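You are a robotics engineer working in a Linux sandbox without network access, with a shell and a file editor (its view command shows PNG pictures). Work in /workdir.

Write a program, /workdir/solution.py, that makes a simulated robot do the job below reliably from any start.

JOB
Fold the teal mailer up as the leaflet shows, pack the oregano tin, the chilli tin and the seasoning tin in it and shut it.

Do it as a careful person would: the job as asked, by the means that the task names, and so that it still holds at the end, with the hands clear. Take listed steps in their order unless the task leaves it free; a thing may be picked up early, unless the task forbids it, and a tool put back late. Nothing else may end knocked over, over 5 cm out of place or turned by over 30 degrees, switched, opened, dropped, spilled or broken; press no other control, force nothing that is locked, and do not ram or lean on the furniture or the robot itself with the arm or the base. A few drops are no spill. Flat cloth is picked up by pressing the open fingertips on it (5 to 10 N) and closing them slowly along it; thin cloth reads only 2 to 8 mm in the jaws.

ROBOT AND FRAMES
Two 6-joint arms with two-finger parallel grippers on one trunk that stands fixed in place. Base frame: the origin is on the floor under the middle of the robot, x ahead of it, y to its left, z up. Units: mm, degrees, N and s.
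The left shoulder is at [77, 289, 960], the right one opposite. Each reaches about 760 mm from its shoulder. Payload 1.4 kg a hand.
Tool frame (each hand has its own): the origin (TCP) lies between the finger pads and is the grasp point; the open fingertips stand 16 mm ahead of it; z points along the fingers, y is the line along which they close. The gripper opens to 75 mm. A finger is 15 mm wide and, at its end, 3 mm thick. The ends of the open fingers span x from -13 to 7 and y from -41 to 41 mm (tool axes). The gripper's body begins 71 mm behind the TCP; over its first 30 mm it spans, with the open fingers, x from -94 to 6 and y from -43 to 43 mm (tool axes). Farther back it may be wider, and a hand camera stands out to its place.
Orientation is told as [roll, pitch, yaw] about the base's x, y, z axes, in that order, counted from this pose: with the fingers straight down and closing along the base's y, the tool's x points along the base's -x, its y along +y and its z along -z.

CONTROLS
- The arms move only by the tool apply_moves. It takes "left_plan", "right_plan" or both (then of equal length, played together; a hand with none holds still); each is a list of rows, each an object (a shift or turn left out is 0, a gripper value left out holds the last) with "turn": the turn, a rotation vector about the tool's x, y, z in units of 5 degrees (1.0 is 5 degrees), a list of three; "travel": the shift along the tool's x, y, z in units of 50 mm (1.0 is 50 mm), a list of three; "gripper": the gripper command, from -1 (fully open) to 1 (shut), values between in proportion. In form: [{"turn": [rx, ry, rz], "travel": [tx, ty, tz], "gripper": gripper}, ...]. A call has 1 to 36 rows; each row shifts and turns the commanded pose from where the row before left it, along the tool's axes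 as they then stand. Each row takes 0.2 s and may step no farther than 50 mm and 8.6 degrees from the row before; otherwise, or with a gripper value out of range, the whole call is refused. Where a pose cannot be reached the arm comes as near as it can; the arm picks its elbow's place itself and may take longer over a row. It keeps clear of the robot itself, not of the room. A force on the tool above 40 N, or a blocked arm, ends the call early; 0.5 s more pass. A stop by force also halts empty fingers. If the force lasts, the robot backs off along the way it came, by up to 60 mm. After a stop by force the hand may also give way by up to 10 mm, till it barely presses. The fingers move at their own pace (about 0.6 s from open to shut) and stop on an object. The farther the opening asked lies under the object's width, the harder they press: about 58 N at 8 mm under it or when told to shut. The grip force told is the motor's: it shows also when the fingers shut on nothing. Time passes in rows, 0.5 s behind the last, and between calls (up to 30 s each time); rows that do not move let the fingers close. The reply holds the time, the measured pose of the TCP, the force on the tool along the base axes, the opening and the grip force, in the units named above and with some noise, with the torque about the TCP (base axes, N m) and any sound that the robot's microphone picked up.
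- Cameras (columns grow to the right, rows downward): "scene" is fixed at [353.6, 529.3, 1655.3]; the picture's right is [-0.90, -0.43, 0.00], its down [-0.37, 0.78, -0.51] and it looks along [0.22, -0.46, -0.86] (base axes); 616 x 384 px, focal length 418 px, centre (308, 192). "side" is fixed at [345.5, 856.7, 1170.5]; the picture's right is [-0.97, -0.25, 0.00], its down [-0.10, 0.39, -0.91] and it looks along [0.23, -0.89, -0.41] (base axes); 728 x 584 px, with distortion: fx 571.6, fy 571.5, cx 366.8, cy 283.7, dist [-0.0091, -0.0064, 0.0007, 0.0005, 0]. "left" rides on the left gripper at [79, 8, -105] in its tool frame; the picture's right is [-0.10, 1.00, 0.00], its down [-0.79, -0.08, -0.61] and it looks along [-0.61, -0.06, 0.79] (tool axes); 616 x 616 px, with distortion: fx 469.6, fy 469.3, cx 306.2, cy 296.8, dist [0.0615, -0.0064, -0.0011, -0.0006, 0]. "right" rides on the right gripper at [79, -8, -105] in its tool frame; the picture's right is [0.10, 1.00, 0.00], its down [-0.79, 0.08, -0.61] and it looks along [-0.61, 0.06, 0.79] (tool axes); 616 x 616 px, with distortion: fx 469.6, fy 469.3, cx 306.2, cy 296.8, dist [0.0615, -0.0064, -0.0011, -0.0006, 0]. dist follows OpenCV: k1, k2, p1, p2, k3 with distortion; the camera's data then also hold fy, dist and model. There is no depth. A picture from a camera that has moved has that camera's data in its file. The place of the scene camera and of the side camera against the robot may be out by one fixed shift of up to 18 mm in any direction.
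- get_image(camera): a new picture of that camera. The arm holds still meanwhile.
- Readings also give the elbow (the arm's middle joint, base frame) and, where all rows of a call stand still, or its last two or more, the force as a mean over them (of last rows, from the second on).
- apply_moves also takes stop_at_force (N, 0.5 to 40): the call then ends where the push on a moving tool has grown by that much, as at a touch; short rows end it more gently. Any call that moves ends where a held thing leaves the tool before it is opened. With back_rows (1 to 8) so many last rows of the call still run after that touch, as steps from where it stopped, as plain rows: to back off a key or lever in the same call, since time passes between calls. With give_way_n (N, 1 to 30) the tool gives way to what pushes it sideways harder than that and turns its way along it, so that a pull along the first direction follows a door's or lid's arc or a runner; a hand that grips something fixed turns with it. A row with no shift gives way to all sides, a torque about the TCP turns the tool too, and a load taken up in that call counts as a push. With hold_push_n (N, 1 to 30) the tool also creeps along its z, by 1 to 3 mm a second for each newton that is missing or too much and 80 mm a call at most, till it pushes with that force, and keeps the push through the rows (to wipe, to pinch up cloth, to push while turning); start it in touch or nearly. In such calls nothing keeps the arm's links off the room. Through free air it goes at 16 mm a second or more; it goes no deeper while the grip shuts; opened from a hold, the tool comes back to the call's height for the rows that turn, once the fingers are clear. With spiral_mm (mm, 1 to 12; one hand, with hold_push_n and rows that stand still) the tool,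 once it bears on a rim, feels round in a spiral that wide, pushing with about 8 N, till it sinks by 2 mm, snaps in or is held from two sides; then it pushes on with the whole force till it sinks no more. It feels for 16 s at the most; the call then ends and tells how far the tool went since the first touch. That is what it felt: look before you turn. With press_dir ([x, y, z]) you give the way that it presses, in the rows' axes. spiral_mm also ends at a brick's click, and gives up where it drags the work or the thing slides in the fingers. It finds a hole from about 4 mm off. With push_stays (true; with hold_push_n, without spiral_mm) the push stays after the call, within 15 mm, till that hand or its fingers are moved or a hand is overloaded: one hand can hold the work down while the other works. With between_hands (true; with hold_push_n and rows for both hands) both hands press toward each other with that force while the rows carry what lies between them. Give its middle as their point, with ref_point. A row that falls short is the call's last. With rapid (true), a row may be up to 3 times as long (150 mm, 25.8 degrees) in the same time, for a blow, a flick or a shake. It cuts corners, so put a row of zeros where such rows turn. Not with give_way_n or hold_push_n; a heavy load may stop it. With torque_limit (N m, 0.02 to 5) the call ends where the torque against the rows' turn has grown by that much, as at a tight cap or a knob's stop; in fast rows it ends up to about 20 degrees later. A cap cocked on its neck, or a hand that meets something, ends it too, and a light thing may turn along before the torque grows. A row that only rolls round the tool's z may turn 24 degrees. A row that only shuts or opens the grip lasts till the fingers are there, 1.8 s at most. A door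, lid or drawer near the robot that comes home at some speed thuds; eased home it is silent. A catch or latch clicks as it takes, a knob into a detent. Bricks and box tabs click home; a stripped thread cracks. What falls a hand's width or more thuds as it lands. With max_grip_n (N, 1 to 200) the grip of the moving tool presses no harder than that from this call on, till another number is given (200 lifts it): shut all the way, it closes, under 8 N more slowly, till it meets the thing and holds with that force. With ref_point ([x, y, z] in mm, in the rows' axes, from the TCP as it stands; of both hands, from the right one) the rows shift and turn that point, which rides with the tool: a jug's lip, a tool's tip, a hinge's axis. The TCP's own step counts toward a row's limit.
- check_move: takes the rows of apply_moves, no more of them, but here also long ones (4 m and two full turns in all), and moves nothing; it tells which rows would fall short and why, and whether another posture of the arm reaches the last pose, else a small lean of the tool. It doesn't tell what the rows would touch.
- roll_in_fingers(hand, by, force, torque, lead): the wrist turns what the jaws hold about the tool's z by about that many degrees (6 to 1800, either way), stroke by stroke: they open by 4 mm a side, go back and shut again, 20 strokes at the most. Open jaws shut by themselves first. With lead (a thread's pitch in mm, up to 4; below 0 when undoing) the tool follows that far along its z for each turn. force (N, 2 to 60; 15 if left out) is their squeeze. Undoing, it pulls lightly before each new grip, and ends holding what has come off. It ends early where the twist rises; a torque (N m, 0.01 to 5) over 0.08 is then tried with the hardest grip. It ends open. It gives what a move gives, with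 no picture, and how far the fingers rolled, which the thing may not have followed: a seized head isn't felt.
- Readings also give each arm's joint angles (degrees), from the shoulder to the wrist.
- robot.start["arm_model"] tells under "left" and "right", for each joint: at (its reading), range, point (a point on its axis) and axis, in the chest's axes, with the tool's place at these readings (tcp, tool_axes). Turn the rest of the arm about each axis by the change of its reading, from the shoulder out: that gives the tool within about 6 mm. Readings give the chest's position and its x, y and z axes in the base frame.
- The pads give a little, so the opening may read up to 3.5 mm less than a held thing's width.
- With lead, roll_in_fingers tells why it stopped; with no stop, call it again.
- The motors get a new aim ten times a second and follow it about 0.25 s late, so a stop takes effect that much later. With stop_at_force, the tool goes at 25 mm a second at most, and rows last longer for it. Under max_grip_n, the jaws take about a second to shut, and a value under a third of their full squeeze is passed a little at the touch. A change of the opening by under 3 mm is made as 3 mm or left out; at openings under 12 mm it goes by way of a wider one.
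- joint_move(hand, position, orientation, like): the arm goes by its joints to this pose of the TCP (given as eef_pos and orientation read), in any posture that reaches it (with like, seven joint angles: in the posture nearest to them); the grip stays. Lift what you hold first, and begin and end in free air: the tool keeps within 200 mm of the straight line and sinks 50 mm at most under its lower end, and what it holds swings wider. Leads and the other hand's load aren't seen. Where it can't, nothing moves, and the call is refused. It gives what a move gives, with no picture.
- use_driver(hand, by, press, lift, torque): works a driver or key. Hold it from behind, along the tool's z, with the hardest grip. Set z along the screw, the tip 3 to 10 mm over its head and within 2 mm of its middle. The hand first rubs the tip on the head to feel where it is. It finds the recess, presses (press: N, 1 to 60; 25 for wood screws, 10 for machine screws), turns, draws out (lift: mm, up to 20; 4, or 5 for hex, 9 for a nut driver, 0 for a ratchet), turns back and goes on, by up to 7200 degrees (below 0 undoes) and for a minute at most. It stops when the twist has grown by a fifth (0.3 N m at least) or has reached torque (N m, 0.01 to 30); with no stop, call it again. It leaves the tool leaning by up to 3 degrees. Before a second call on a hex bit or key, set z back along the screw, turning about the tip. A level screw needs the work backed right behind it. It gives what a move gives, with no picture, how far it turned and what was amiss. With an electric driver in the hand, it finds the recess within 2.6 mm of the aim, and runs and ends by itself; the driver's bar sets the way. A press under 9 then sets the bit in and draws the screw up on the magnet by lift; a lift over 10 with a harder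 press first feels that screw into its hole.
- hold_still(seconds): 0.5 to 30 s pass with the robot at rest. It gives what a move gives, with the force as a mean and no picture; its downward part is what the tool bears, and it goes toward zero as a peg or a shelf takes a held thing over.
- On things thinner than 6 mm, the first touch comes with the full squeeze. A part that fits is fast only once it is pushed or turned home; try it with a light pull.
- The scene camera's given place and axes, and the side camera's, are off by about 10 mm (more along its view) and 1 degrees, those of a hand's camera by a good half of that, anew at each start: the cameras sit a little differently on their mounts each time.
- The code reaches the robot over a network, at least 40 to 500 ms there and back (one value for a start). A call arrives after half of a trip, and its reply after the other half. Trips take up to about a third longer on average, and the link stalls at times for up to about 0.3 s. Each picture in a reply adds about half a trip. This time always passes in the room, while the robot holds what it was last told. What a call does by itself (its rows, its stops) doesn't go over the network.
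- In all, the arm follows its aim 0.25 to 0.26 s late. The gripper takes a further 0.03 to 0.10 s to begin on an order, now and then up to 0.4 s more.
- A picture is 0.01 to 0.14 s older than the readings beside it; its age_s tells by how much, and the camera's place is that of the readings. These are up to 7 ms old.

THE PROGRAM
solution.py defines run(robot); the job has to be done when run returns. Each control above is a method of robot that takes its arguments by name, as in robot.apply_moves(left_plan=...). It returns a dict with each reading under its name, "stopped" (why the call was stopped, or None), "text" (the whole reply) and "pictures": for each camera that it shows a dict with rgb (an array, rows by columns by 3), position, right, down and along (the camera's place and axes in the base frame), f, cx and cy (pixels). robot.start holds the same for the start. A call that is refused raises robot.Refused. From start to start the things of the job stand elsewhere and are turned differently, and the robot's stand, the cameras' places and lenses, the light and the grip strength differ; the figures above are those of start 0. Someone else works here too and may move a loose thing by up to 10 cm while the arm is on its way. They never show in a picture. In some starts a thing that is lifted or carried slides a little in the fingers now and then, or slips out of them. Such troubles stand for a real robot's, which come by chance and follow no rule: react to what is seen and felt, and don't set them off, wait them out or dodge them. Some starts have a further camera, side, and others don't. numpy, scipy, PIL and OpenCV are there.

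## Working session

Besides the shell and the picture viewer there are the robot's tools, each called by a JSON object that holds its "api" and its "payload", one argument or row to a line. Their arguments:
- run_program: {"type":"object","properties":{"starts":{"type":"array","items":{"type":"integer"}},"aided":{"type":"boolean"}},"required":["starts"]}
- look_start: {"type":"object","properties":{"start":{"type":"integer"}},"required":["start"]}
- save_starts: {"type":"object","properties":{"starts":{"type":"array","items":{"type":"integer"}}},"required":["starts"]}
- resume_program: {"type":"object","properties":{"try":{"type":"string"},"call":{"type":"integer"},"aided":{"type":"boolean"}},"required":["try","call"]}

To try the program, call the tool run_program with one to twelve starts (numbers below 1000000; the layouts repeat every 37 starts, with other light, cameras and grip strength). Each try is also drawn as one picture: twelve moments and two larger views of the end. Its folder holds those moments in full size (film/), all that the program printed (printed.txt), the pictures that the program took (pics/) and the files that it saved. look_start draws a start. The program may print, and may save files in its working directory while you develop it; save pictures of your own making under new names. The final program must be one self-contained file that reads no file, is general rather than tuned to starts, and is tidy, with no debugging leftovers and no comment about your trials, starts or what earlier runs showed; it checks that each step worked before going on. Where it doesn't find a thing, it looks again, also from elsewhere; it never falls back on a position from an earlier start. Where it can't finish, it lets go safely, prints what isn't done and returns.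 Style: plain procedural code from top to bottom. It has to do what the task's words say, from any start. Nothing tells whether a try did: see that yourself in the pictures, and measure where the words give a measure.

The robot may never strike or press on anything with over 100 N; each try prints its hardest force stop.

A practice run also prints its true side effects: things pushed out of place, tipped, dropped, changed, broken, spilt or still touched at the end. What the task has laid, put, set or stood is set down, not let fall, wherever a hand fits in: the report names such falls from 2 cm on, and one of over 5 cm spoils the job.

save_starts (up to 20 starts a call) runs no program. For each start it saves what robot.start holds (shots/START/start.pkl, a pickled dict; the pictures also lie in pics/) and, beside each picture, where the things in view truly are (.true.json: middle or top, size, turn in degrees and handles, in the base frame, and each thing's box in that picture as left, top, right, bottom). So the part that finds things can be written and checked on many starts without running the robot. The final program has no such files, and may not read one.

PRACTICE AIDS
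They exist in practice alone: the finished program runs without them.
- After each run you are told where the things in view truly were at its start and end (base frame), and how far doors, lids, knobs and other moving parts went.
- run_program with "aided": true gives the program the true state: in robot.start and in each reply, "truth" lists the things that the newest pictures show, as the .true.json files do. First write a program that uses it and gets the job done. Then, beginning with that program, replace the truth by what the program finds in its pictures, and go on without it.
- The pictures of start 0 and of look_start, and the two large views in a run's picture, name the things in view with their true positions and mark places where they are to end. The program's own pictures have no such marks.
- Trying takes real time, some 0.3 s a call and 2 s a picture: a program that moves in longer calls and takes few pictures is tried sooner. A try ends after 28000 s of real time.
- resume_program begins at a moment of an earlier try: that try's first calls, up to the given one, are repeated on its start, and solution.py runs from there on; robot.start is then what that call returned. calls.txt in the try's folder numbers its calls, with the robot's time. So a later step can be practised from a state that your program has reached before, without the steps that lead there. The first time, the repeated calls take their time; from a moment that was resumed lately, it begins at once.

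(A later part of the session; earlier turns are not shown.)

```bash
cd /workdir && cat tools/final.sh && cat tools/mk.sh && wc -l src/*.py
```

```text
#!/bin/bash
# tidy build
cd /workdir; cat src/[a-w]_*.py | grep -v -E '^\s*(LOG|SEEN|DRAW|save_state|STEP_DONE|SHOW_TRUTH|done = RESUME)\(' > ${1:-solution.py}; python3 -m py_compile ${1:-solution.py}; grep -n "DBG\|truth\|__import__\|LOG" ${1:-solution.py}
#!/bin/bash
# debug build: mk.sh [experiment]
cd /workdir; cat src/[a-w]_*.py src/x_debug.py $1 > solution.py; python3 -m py_compile solution.py
   175 src/a_base.py
   316 src/b_vision.py
   433 src/c_motion.py
   264 src/d_place.py
   194 src/e_fold.py
   328 src/f_sides.py
   161 src/g_tins.py
   203 src/h_lid.py
    80 src/i_job.py
   120 src/x_debug.py
  2274 total
```

```bash
cd /workdir && tools/final.sh /tmp/tidy.py; wc /tmp/tidy.py; sed -n 1,500p /tmp/tidy.py
```

```text
  2132  15102 106293 /tmp/tidy.py
"""Folds a roll-end mailer from its flat blank, packs three tins into it and shuts it.

Lengths are in mm and angles in degrees.  The mailer's frame has its origin on the table under the middle of the
floor, X to the right side wall and Y to the lid.
"""
import re

import cv2
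import numpy as np
from scipy.ndimage import map_coordinates
from scipy.optimize import least_squares
from scipy.spatial import cKDTree
from scipy.spatial.transform import Rotation

HANDS = ('left', 'right')
SIDE = {'left': 1, 'right': -1}
OTHER = {'left': 'right', 'right': 'left'}
OPEN, SHUT = -1., 1.
S = {}


class GiveUp(Exception):
    """A step did not work and cannot be repeated."""


# ---------------------------------------------------------------- geometry

def A(*values):
    return np.array(values, float)


X, Y, Z = np.eye(3)


def unit(v):
    return np.array(v, float) / np.linalg.norm(v, axis=-1, keepdims=True)


def sin(angle):
    return np.sin(np.radians(angle))


def cos(angle):
    return np.cos(np.radians(angle))


def atan(y, x):
    return np.degrees(np.arctan2(y, x))


def wrap(angle):
    return (angle + 180) % 360 - 180


def turn(vector):
    """The rotation matrix of a rotation vector."""
    return cv2.Rodrigues(np.radians(np.array(vector, float)))[0]


def turn_of(R):
    """The rotation vector of a rotation matrix."""
    axis = A(R[2, 1] - R[1, 2], R[0, 2] - R[2, 0], R[1, 0] - R[0, 1]) / 2
    size = np.linalg.norm(axis)
    return axis / max(size, 1e-12) * atan(size, (np.trace(R) - 1) / 2)


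def Rx(angle):
    return turn([angle, 0, 0])


def Ry(angle):
    return turn([0, angle, 0])


def Rz(angle):
    return turn([0, 0, angle])


def tool_axes(fingers, camera):
    """The tool's axes with the fingers pointing one way and the camera as far as can be toward another."""
    z = unit(fingers)
    x = unit(camera - z * (camera * z).sum(-1, keepdims=True))
    return np.stack([x, np.cross(z, x), z], -1)


def lean(toward, angle):
    """Straight down, tipped by an angle toward a level direction."""
    return -Z * cos(angle) + unit(toward) * sin(angle)


# ---------------------------------------------------------------- the arms

JOINT_RANGE = np.array([[-148, 173], [-88, 118], [2, 175], [-88, 88], [2, 178], [-118, 118]], float)
FLANGE = np.array([[0., 0, 1], [0, 1, 0], [-1, 0, 0]])
WRIST_TO_TCP = A(44, 0, 166.3)
TIP = A(.5, 0, 16)
STIFFNESS = A(80, 80, 80, 12, 15, 15)
MASSES = A(1.4, 1., .45, .4, .7)
# What may be off in an arm: its joints' zeros, gains and sag, its foot's shift and tilt, its camera's shift and tilt.
ERROR_MEAN = np.r_[np.zeros(12), 0, .04, .08, .5, .5, .1, np.zeros(12)]
ERROR_SIZE = np.r_[.4, .6, .6, 3, 2, 2, [.012] * 6, .01, .05, .1, .4, .6, .2, 25, 25, 15, .6, .8, 4, 9, 7, 9, .7, .7, .7]


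def shoulder(hand):
    return A(60, 300 * SIDE[hand], 960)


def forward(hand, q):
    """The TCP's pose at these joint angles, and a point and the axis of each joint."""
    s = SIDE[hand]
    R = Rz(-s * q[0])
    points = [shoulder(hand), shoulder(hand) + 20 * R[:, 0]]
    for angle, link in ((q[1], (0, 0, 264)), (q[2] - 90, (245, 0, 60)), (q[3], (74, 0, 0))):
        R = R @ Ry(angle)
        points.append(points[-1] + R @ link)
    T = R @ Rz(s * (q[4] - 90)) @ Rx(-s * q[5]) @ FLANGE
    axes = [-s * Z, R[:, 1], R[:, 1], R[:, 1], s * R[:, 2], -s * T[:, 2]]
    return points[-1] + T @ WRIST_TO_TCP, T, np.array(points + points[-1:]), np.array(axes)


def inverse(hand, p, R):
    """The joint angles of TCP poses, and how far they stay from the arm's limits."""
    s = SIDE[hand]
    w, U = p - R @ WRIST_TO_TCP - shoulder(hand), R @ FLANGE.T
    pan = atan(w[..., 1], w[..., 0])
    ahead = cos(pan) * U[..., 0, 0] + sin(pan) * U[..., 1, 0]
    across = cos(pan)[..., None] * U[..., 1, :] - sin(pan)[..., None] * U[..., 0, :]
    acos = lambda c: np.degrees(np.arccos(np.clip(c, -1, 1)))
    yaw, pitch, roll = 90 - acos(across[..., 0]), atan(-U[..., 2, 0], ahead), atan(-across[..., 2], across[..., 1])
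    out, up = np.hypot(w[..., 0], w[..., 1]) - 20 - 74 * cos(pitch), w[..., 2] + 74 * sin(pitch)
    upper, fore, span = 264., np.hypot(245, 60), np.hypot(out, up)
    lift = atan(out, up) - acos((upper ** 2 + span ** 2 - fore ** 2) / (2 * upper * span))
    elbow = acos((span ** 2 - upper ** 2 - fore ** 2) / (2 * upper * fore)) + atan(60, 245)
    q = np.stack([-s * pan, lift, elbow, pitch - lift - elbow + 90, 90 + s * yaw, -s * roll], -1)
    low, high = JOINT_RANGE.T + S['error'][hand][:6]
    return q, np.minimum(np.minimum(q - low, high - q).min(-1), (upper + fore - span) / 2)


def posture(hand, p, R):
    """The joint angles of a TCP pose and the torques that gravity puts on the joints there."""
    q = inverse(hand, p, R)[0]
    _, T, points, axes = forward(hand, q)
    centres = np.array([(points[1] + points[2]) / 2, (points[2] + points[3]) / 2, points[3], points[4], points[4] + T @ (5, 0, 60)])
    moments = [MASSES[k:] @ (centres[k:] - point) for k, point in zip((0, 0, 1, 2, 4, 4), points)]
    return q, np.cross(axes, moments)[:, 2] * 9.81e-3


def erring_pose(hand, q, torques, error):
    """Where an arm with these errors truly holds its TCP."""
    p, R = forward(hand, q + error[:6] + error[6:12] * (q - (30, 30, 100, 30, 90, 0)) - error[12:18] * torques)[:2]
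    tilt = turn(error[21:24])
    return shoulder(hand) + error[18:21] + tilt @ (p - shoulder(hand)), tilt @ R


def true_pose(hand, p, R):
    """Where the TCP truly is when it reads p and R."""
    q, torques = posture(hand, p, R)
    p0, R0 = forward(hand, q)[:2]
    p1, R1 = erring_pose(hand, q, torques, S['error'][hand])
    return p + p1 - p0, R1 @ R0.T @ R


def reading_for(hand, p, R):
    """What the TCP has to read in order to be at p and R."""
    aim, axes = p, R
    for _ in range(3):
        got, got_axes = true_pose(hand, aim, axes)
        aim, axes = aim + p - got, R @ got_axes.T @ axes
    return aim, axes


def reading(hand, reply=None):
    reply = reply or S['reply']
    roll, pitch, yaw = reply[hand + '_orientation']
    return A(*reply[hand + '_eef_pos']), Rz(yaw) @ Ry(pitch) @ Rx(roll) @ np.diag([-1., 1, -1])


# ---------------------------------------------------------------- the mailer and how it is seen

CARD = 2.9
TABLE = 740.

def mirrored(half):
    return half + [(-x, y) for x, y in reversed(half)]

# name: (parent, a point of the crease, crease axis, outline), in the flat blank's own frame
PANELS = {
    'floor': (None, (0, 59), (-1, 0), [(98.3, -59), (98.3, 59), (-98.3, 59), (-98.3, -59)]),
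    'front': ('floor', (0, -59), (-1, 0), mirrored([(4, -111.8), (8, -114.5), (11, -122), (95.6, -122), (95.6, -59)])),
    'back': ('floor', (0, 59), (1, 0), mirrored([(95.6, 59), (95.6, 122)])),
    'lid': ('back', (0, 122), (1, 0), mirrored([(87, 122), (87, 236.2)])),
    'tuck': ('lid', (0, 236.2), (1, 0), mirrored([(82, 236.2), (82, 272), (79.5, 282), (72, 289.5), (62, 292)])),
}
for _side, _s in (('R', 1), ('L', -1)):
    for _name, _parent, _x, _outline in (
            ('front ear', 'front', 95, [(95, -120), (125, -118), (150, -104), (150, -64), (148, -62), (95, -62)]),
            ('back ear', 'back', 95, [(95, 62), (148, 62), (150, 64), (150, 104), (125, 118), (95, 120)]),
            ('outer', 'floor', 98.3, [(98.3, -60.5), (161.4, -60.5), (161.4, 60.5), (98.3, 60.5)]),
            ('top', 'outer ' + _side, 161.4, [(161.4, -56.5), (168, -56.5), (168, 56.5), (161.4, 56.5)]),
            ('inner', 'top ' + _side, 168, [(168, -56.3), (229.5, -53.5), (229.5, 53.5), (168, 56.3)]),
            ('wing', 'lid', 87, [(87, 124), (100, 127.5), (110, 133), (120, 142), (130, 155), (140.5, 173),
                                 (140.5, 210.5), (87, 229)])):
        PANELS[_name + ' ' + _side] = (_parent, (_s * _x, 0), (0, -_s), [(_s * x, y) for x, y in _outline][::_s])
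SLOTS = [[(x - 2.2, y - 12), (x - 2.2, y + 12), (x + 2.2, y + 12), (x + 2.2, y - 12)]
         for x in (-91.7, 91.7) for y in (-31, 31)]


def edge_samples(name, spacing=5.):
    """Points along a panel's rim, their outward normals, and whether the rim is cut there or a crease."""
    others = [np.float32(v[3]) for k, v in PANELS.items() if k == PANELS[name][0] or v[0] == name]
    points, normals, cut = [], [], []
    for loop in [PANELS[name][3]] + (SLOTS if name == 'floor' else []):
        for a, b in zip(np.array(loop, float), np.roll(np.array(loop, float), -1, 0)):
            count = max(1, int(np.linalg.norm(b - a) / spacing))
            normal = unit([b[1] - a[1], a[0] - b[0]])
            for k in range(count):
                p = a + (b - a) * (k + .5) / count
                points.append([*p, 0])
                normals.append([*normal, 0])
                cut.append(all(cv2.pointPolygonTest(o, tuple(p + .4 * normal), False) < 0 for o in others))
    return np.array(points), np.array(normals), np.array(cut)


def face_samples(name):
    """Points all over a panel."""
    outline = np.float32(PANELS[name][3])
    low, high = outline.min(0), outline.max(0)
    inner = [(x, y, 0) for x in np.arange(low[0] + 3, high[0], 7.) for y in np.arange(low[1] + 3, high[1], 7.)
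             if cv2.pointPolygonTest(outline, (float(x), float(y)), False) > 0]
    return np.r_[inner, EDGES[name][0]]


EDGES = {name: edge_samples(name) for name in PANELS}
FACES = {name: face_samples(name) for name in PANELS}


def panel_poses(angles):
    """Each panel's turn and shift, from its middle plane in the flat blank to the mailer's frame."""
    poses = {None: (np.eye(3), A(0, 0, CARD / 2))}
    for name, (parent, point, axis, _) in PANELS.items():
        R, t = poses[parent]
        fold = turn(A(*axis, 0) * angles.get(name, 0.))
        poses[name] = (R @ fold, t + R @ (A(*point, 0) - fold @ A(*point, 0)))
    del poses[None]
    return poses


def pixels(pic, P):
    """Pixels of points given in the camera's axes."""
    z = np.maximum(P[..., 2], 1.)
    x, y = P[..., 0] / z, P[..., 1] / z
    k1, k2, p1, p2, k3 = pic.get('dist', np.zeros(5))
    r2 = np.minimum(x * x + y * y, 2.)
    d = 1 + r2 * (k1 + r2 * (k2 + r2 * k3))
    u = x * d + 2 * p1 * x * y + p2 * (r2 + 2 * x * x)
    v = y * d + 2 * p2 * x * y + p1 * (r2 + 2 * y * y)
    return np.stack([pic['f'] * u + pic['cx'], pic.get('fy', pic['f']) * v + pic['cy']], -1)


def rays(pic, uv):
    """Directions of pixels in the camera's axes."""
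    K = np.array([[pic['f'], 0, pic['cx']], [0, pic.get('fy', pic['f']), pic['cy']], [0, 0, 1]])
    xy = cv2.undistortPoints(np.array(uv, float).reshape(-1, 1, 2), K, np.array(pic.get('dist', np.zeros(5)), float))
    return np.c_[xy.reshape(-1, 2), np.ones(len(xy))]


def camera_pose(pic):
    u, _, v = np.linalg.svd(np.array([pic['right'], pic['down'], pic['along']], float).T)
    return A(*pic['position']), u @ v


def colours(pic):
    """Adds to a picture how teal each pixel is, and masks of the card and of the robot's dark parts."""
    if 'teal' not in pic:
        rgb = cv2.GaussianBlur(np.array(pic['rgb'], np.float32), (0, 0), .7)
        r, g, b = rgb[..., 0], rgb[..., 1], rgb[..., 2]
        pic['teal'] = np.minimum(g, b * 1.15) - r
        pic['light'] = g
        pic['card'] = (pic['teal'] > .27 * g + 3) & (b < 1.45 * g)
        grey = (rgb.max(2) - rgb.min(2) < .3 * g + 8) & ~pic['card']
        dark = grey & (g < .6 * np.percentile(g, 85))
        pic['robot'] = cv2.morphologyEx(dark.astype(np.uint8), cv2.MORPH_OPEN, np.ones((7, 7), np.uint8))
    return pic


def first_hit(poses, eye, points):
    """For the rays from the eye through the points: how far along (1 is the point) they first meet card, and which panel."""
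    best, which = np.full(len(points), np.inf), np.full(len(points), -1)
    for index, (name, (R, t)) in enumerate(poses.items()):
        e, d = (eye - t) @ R, (points - eye) @ R
        s = (np.sign(e[2]) * CARD / 2 - e[2]) / np.where(abs(d[:, 2]) < 1e-9, 1e-9, d[:, 2])
        x, y = e[0] + s * d[:, 0], e[1] + s * d[:, 1]
        inside = np.zeros(len(points), bool)
        outline = PANELS[name][3]
        for (x0, y0), (x1, y1) in zip(outline, outline[1:] + outline[:1]):
            if y0 != y1:
                inside ^= ((y0 > y) != (y1 > y)) & (x < x0 + (y - y0) * (x1 - x0) / (y1 - y0))
        hit = inside & (s > 0) & (s < best)
        best[hit], which[hit] = s[hit], index
    return best, which


def visible_edges(pic, eye, axes, angles):
    """Rim points of the faces that the camera sees, and where they and their outward normals fall in the picture."""
    poses = panel_poses(angles)
    local, index, world, out, cut, facing = [], [], [], [], [], []
    for k, (name, (R, t)) in enumerate(poses.items()):
        p, n, c = EDGES[name]
        side = np.sign((eye - t) @ R[:, 2])
        p = p + A(0, 0, side * CARD / 2)
        w = p @ R.T + t
        local.append(p), index.append(np.full(len(p), k)), world.append(w), out.append(n @ R.T), cut.append(c)
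        facing.append(abs((eye - w) @ R[:, 2]) / np.linalg.norm(eye - w, axis=1))
    local, index, world, out, cut, facing = map(np.concatenate, (local, index, world, out, cut, facing))
    along = np.cross(out, np.array([R[:, 2] for R, _ in poses.values()])[index])
    C = (world - eye) @ axes
    uv = pixels(pic, C)
    tangent = pixels(pic, C + along @ axes) - uv
    normal = tangent[:, ::-1] * (1, -1) / np.maximum(np.linalg.norm(tangent, axis=1, keepdims=True), 1e-6)
    normal *= np.sign(((pixels(pic, C + out @ axes) - uv) * normal).sum(1))[:, None]
    h, w = pic['rgb'].shape[:2]
    keep = (C[:, 2] > 30) & (facing > .12) & (uv > 4).all(1) & (uv < (w - 5, h - 5)).all(1)
    keep &= (abs(C[:, :2]) < 1.1 * C[:, 2:]).all(1) & (np.linalg.norm(tangent, axis=1) > .2 * pic['f'] / C[:, 2])
    local, index, world, out, cut, uv, normal, C = (a[keep] for a in (local, index, world, out, cut, uv, normal, C))
    shift = (np.c_[normal, np.zeros(len(uv))] * C[:, 2:] / pic['f']) @ axes.T
    seen = (first_hit(poses, eye, world - 1.5 * shift)[1] == index) & (first_hit(poses, eye, world + 3 * shift)[0] > .97)
    behind = first_hit(poses, eye, world + (3 + 1.2 * CARD * pic['f'] / C[:, 2:]) * shift)[1] >= 0
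    rim = ((eye - world) * out).sum(1) / np.linalg.norm(eye - world, axis=1) * CARD * pic['f'] / C[:, 2]
    use = seen & np.where(cut, ~behind | (rim > 1.), ~behind & (rim < 0))
    return {'local': local[use], 'index': index[use], 'uv': uv[use], 'normal': normal[use]}


def find_edges(pic, edges, reach):
    """For each rim point, how far along its normal the teal ends in the picture, and whether that was seen."""
    s = np.arange(-reach - 3, reach + 3.1, .5)
    at = edges['uv'][:, None] + s[None, :, None] * edges['normal'][:, None]
    take = lambda key, order: map_coordinates(pic[key], [at[..., 1], at[..., 0]], order=order, mode='nearest')
    teal, light, robot = take('teal', 1), take('light', 1), take('robot', 0)
    drop = teal[:, 4:-8] - teal[:, 8:-4]
    inner, level = teal[:, 1:-11], light[:, 1:-11]
    outer = np.minimum(teal[:, 9:-3], teal[:, 11:-1])
    good = (inner > .22 * level + 2) & (outer < .6 * inner) & (robot[:, 12:] == 0) & (robot[:, :-12] == 0) & (robot[:, 9:-3] == 0)
    score = np.where(good, np.minimum(drop / np.maximum(inner, 1), .6) + .001 * drop, 0) * np.exp(-.5 * (s[6:-6] / reach) ** 2)
    k = score.argmax(1)
    rows = np.arange(len(k))
    found = score[rows, k] > .15
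    window = np.clip(k[:, None] + 6 + np.arange(-5, 6), 0, len(s) - 1)
    profile = np.clip(teal[rows[:, None], window] / np.maximum(inner[rows, k], 1)[:, None], 0, 1)
    profile = np.minimum.accumulate(profile, axis=1)
    floor = profile[:, -1:]
    width = ((profile - floor) / np.maximum(1 - floor, .2)).sum(1)
    hidden = robot[:, len(s) // 2 - 6:len(s) // 2 + 7].any(1)
    return s[k + 6] + (width - 5.5) * .5, found, hidden


def fit_mailer(views, place, angles, free={}, slack=(8., 3.), reaches=(20, 12, 7, 4, 3)):
    """Fits the mailer's place, its free creases and a small error of each camera to the card's edges in the views.

    A view is a picture with the camera's place, its axes and how far they may be off.  free and slack tell how far
    each crease and the mailer's place and turn may be off.
    """
    names = list(free)
    shared = 3 + len(names)
    sigma = np.r_[slack[0], slack[0], slack[1], [free[n] for n in names], np.repeat([s for v in views for s in v[3]], 3)]

    def folded(x):
        return {**angles, **{n: angles.get(n, 0.) + d for n, d in zip(names, x[3:])}}

    def camera(x, k):
        own, F = x[shared + 6 * k:][:6], Rz(place[2] + x[2])
        return F.T @ (views[k][1] + own[:3] - A(*(place[:2] + x[:2]), TABLE)), F.T @ turn(own[3:]) @ views[k][2]

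    def project(x, edges):
        poses = list(panel_poses(folded(x)).values())
        turns, shifts = np.array([p[0] for p in poses]), np.array([p[1] for p in poses])
        along = []
        for k, e in enumerate(edges):
            eye, axes = camera(x, k)
            points = np.einsum('nij,nj->ni', turns[e['index']], e['local']) + shifts[e['index']]
            along.append((pixels(views[k][0], (points - eye) @ axes) * e['normal']).sum(1))
        return np.concatenate(along)

    x = np.zeros(len(sigma))
    for reach in reaches:
        edges = [visible_edges(colours(v[0]), *camera(x, k), folded(x)) for k, v in enumerate(views)]
        offset, found, hidden = map(np.concatenate, zip(*[find_edges(v[0], e, reach) for v, e in zip(views, edges)]))
        base = project(x, edges)
        J = np.array([(project(x + .02 * d, edges) - base) / .02 for d in np.eye(len(x))]).T
        step = np.zeros(len(x))
        for scale in (.5, .35, .25, .2, .2):
            weight = found / (1 + ((offset - J @ step) / (scale * reach)) ** 2) ** 2 / (1.5 + .15 * reach) ** 2
            H = J.T @ (J * weight[:, None]) + np.diag(sigma ** -2.)
            step = np.linalg.solve(H, J.T @ (weight * offset) - x / sigma ** 2)
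        x = x + step
    good = found & (abs(offset - J @ step) < 1.5)
    seen = good | ~hidden
    index = np.concatenate([e['index'] for e in edges])
    cov = np.linalg.inv(H)
    doubt = np.sqrt(np.diag(cov))
    return {'place': place + x[:3], 'angles': folded(x), 'cov': cov, 'place doubt': doubt[:3], 'doubt': dict(zip(names, doubt[3:])),
            'cameras': [(v[1] + x[shared + 6 * k:][:3], turn(x[shared + 6 * k + 3:][:3]) @ v[2]) for k, v in enumerate(views)],
            'good': int(good.sum()), 'seen': int(seen.sum()), 'score': good.sum() - .7 * (seen & ~good).sum(),
            'counts': {n: (int(good[index == k].sum()), int(seen[index == k].sum())) for k, n in enumerate(PANELS)}}


def mismatch(views, place, angles):
    """How many blocks of 8 by 8 pixels are teal where the mailer would not be, or not teal where it would."""
    F, count = Rz(place[2]), 0
    outlines = [PANELS[name][3] @ R.T[:2] + t for name, (R, t) in panel_poses(angles).items()]
    corners, ends = np.concatenate(outlines) @ F.T + A(*place[:2], TABLE), np.cumsum([len(outline) for outline in outlines])
    for pic, eye, axes, _ in views:
        shape = np.zeros(pic['card'][4::8, 4::8].shape, np.uint8)
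        for uv in np.split(pixels(pic, np.maximum((corners - eye) @ axes, (-999, -999, 20))), ends[:-1]):
            cv2.fillPoly(shape, [np.int32(2 * uv - 8)], 1, shift=4)
        count += ((shape != pic['card'][4::8, 4::8]) & (pic['robot'][4::8, 4::8] == 0)).sum()
    return count


def strain(angles, guess, free):
    """How unlikely angles are beside a guess."""
    return sum(((angles.get(name, 0) - guess.get(name, 0)) / size) ** 2 for name, size in free.items())


def match_outline(views, place, guess, free):
    """Bends the free creases step by step till the mailer's outline best covers the teal."""
    best = guess
    for step in (1, 1, 1, .5, .5):
        for name, size in free.items():
            best = min(({**best, name: best.get(name, 0) + way * step * size} for way in (0, -1, 1)),
                       key=lambda angles: mismatch(views, place, angles) + 6 * strain(angles, guess, free))
    return best


def top_view(pic, eye, axes, layer, centre, half, cell, height, fill=0.):
    """A layer of the picture laid out on a level plane: rows run along y, columns along x."""
    steps = np.arange(-half, half + cell / 2, cell)
    x, y = np.meshgrid(centre[0] + steps, centre[1] + steps)
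    C = (np.stack([x, y, np.full_like(x, height)], -1) - eye) @ axes
    uv = np.where((abs(C[..., :2]) < 1.1 * C[..., 2:]).all(-1)[..., None], pixels(pic, C), -9).astype(np.float32)
    return cv2.remap(np.float32(layer), uv[..., 0], uv[..., 1], cv2.INTER_LINEAR, borderValue=fill)


def match_blank(views, centre, reach, yaws, cell=5.):
    """The place and turn at which the flat blank's outline best covers the teal in the views."""
    half = int(320 / cell)
    evidence = 0
    for pic, eye, axes, _ in views:
        rgb = np.float32(colours(pic)['rgb'])
        layer = pic['card'] * 1. - (rgb[..., 0] > rgb[..., 2] * 1.08 + 3) - .15 * (~pic['card'] & (pic['robot'] == 0))
        evidence = evidence + top_view(pic, eye, axes, layer, centre, (half + int(reach / cell)) * cell, cell, TABLE + CARD)
    best = (-np.inf,)
    for yaw in yaws:
        shape = np.zeros((2 * half + 1,) * 2, np.uint8)
        for _, _, _, outline in PANELS.values():
            cv2.fillPoly(shape, [np.int32(np.round((np.array(outline) @ Rz(yaw)[:2, :2].T / cell + half) * 16))], 1, shift=4)
        ring = cv2.dilate(shape, np.ones((11, 11), np.uint8)) - shape
        score = cv2.matchTemplate(evidence, np.float32(shape), cv2.TM_CCORR) - cv2.matchTemplate(np.maximum(evidence, -.3), np.float32(ring), cv2.TM_CCORR)
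        row, col = np.unravel_index(score.argmax(), score.shape)
        best = max(best, (score.max() / shape.sum(), centre[0] + (col - int(reach / cell)) * cell, centre[1] + (row - int(reach / cell)) * cell, yaw))
    return best


def match_place(views, place, angles):
    """The place within a hand's width or two of this one at which the mailer's outline best covers the teal."""
    grid = lambda *counts: np.stack(np.meshgrid(*[np.arange(-n, n + 1) for n in counts]), -1).reshape(-1, 3)
    places = place + grid(3, 3, 2) * (44, 44, 20)
    for step in ((22, 22, 10), (11, 11, 5), (6, 6, 2.5), (3, 3, 1.2), (0, 0, 0)):
        best = sorted(np.unique(places, axis=0), key=lambda place: mismatch(views, place, angles))[:2]
        places = np.concatenate([place + grid(1, 1, 1) * step for place in best])
    return best[0]


# name: (hue, its spread, saturation)
TINS = {'oregano tin': (125, 36, .4), 'chilli tin': (356, 19, .4), 'seasoning tin': (27, 17, .75)}


def match_tin(view, name, centre, reach):
    """Where a disc of a tin's size and colour stands out best from what lies round it, and by how much."""
    pic, eye, axes, _ = view
    hue, saturation, value = cv2.split(cv2.cvtColor(cv2.GaussianBlur(np.float32(pic['rgb']), (0, 0), .8), cv2.COLOR_RGB2HSV))
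    own, spread, full = TINS[name]
    layer = np.clip((spread - abs(wrap(hue - own))) / 6, 0, 1) * np.clip(saturation / full, 0, 1) * np.clip(value / 25 - 1, 0, 1)
    grown = 17 / (eye[2] - TABLE - 21)
    for cell, half, band in ((3., reach, 13), (1., 16, 5)):
        steps = np.dstack(np.meshgrid(*[np.arange(-66, 66.1, cell)] * 2))
        out = np.min([np.linalg.norm(steps - more * (centre - eye[:2]), axis=-1) - 23.3 * (1 + more) for more in np.linspace(0, grown, 6)], 0)
        inside, ring = (out < 0) & (out > -band), (out > 0) & (out < band)
        evidence = top_view(pic, eye, axes, layer, centre, half + 66, cell, TABLE + 4)
        score = cv2.matchTemplate(evidence, np.float32(inside / inside.sum() - ring / ring.sum()), cv2.TM_CCORR)
        centre = centre + A(*np.unravel_index(score.argmax(), score.shape)[::-1]) * cell - half
    return centre, score.max()


# ---------------------------------------------------------------- moving

# Points of a hand, in the tool's frame: camera, gripper body and wrist.
HAND_POINTS = np.array([[104, -20, -105], [104, 20, -105], [79, 0, -85], [79, 0, -125], [-94, -45, -62], [-94, 45, -62],
                        [6, -58, -71], [6, 58, -71], [-80, 0, -170], [-8, 0, -170], [-44, 40, -170], [-44, -40, -170]], float)
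# A finger's rim as x, thickness and z; and balls round the gripper's body, its motor and its camera as x, y, z and radius.
FINGER = [(0, 0, 14), (-4, 1, 0), (4, 4, -14), (-24, 4, -14), (4, 8, -38), (-43, 8, -38), (-68, 11, -54)]
```

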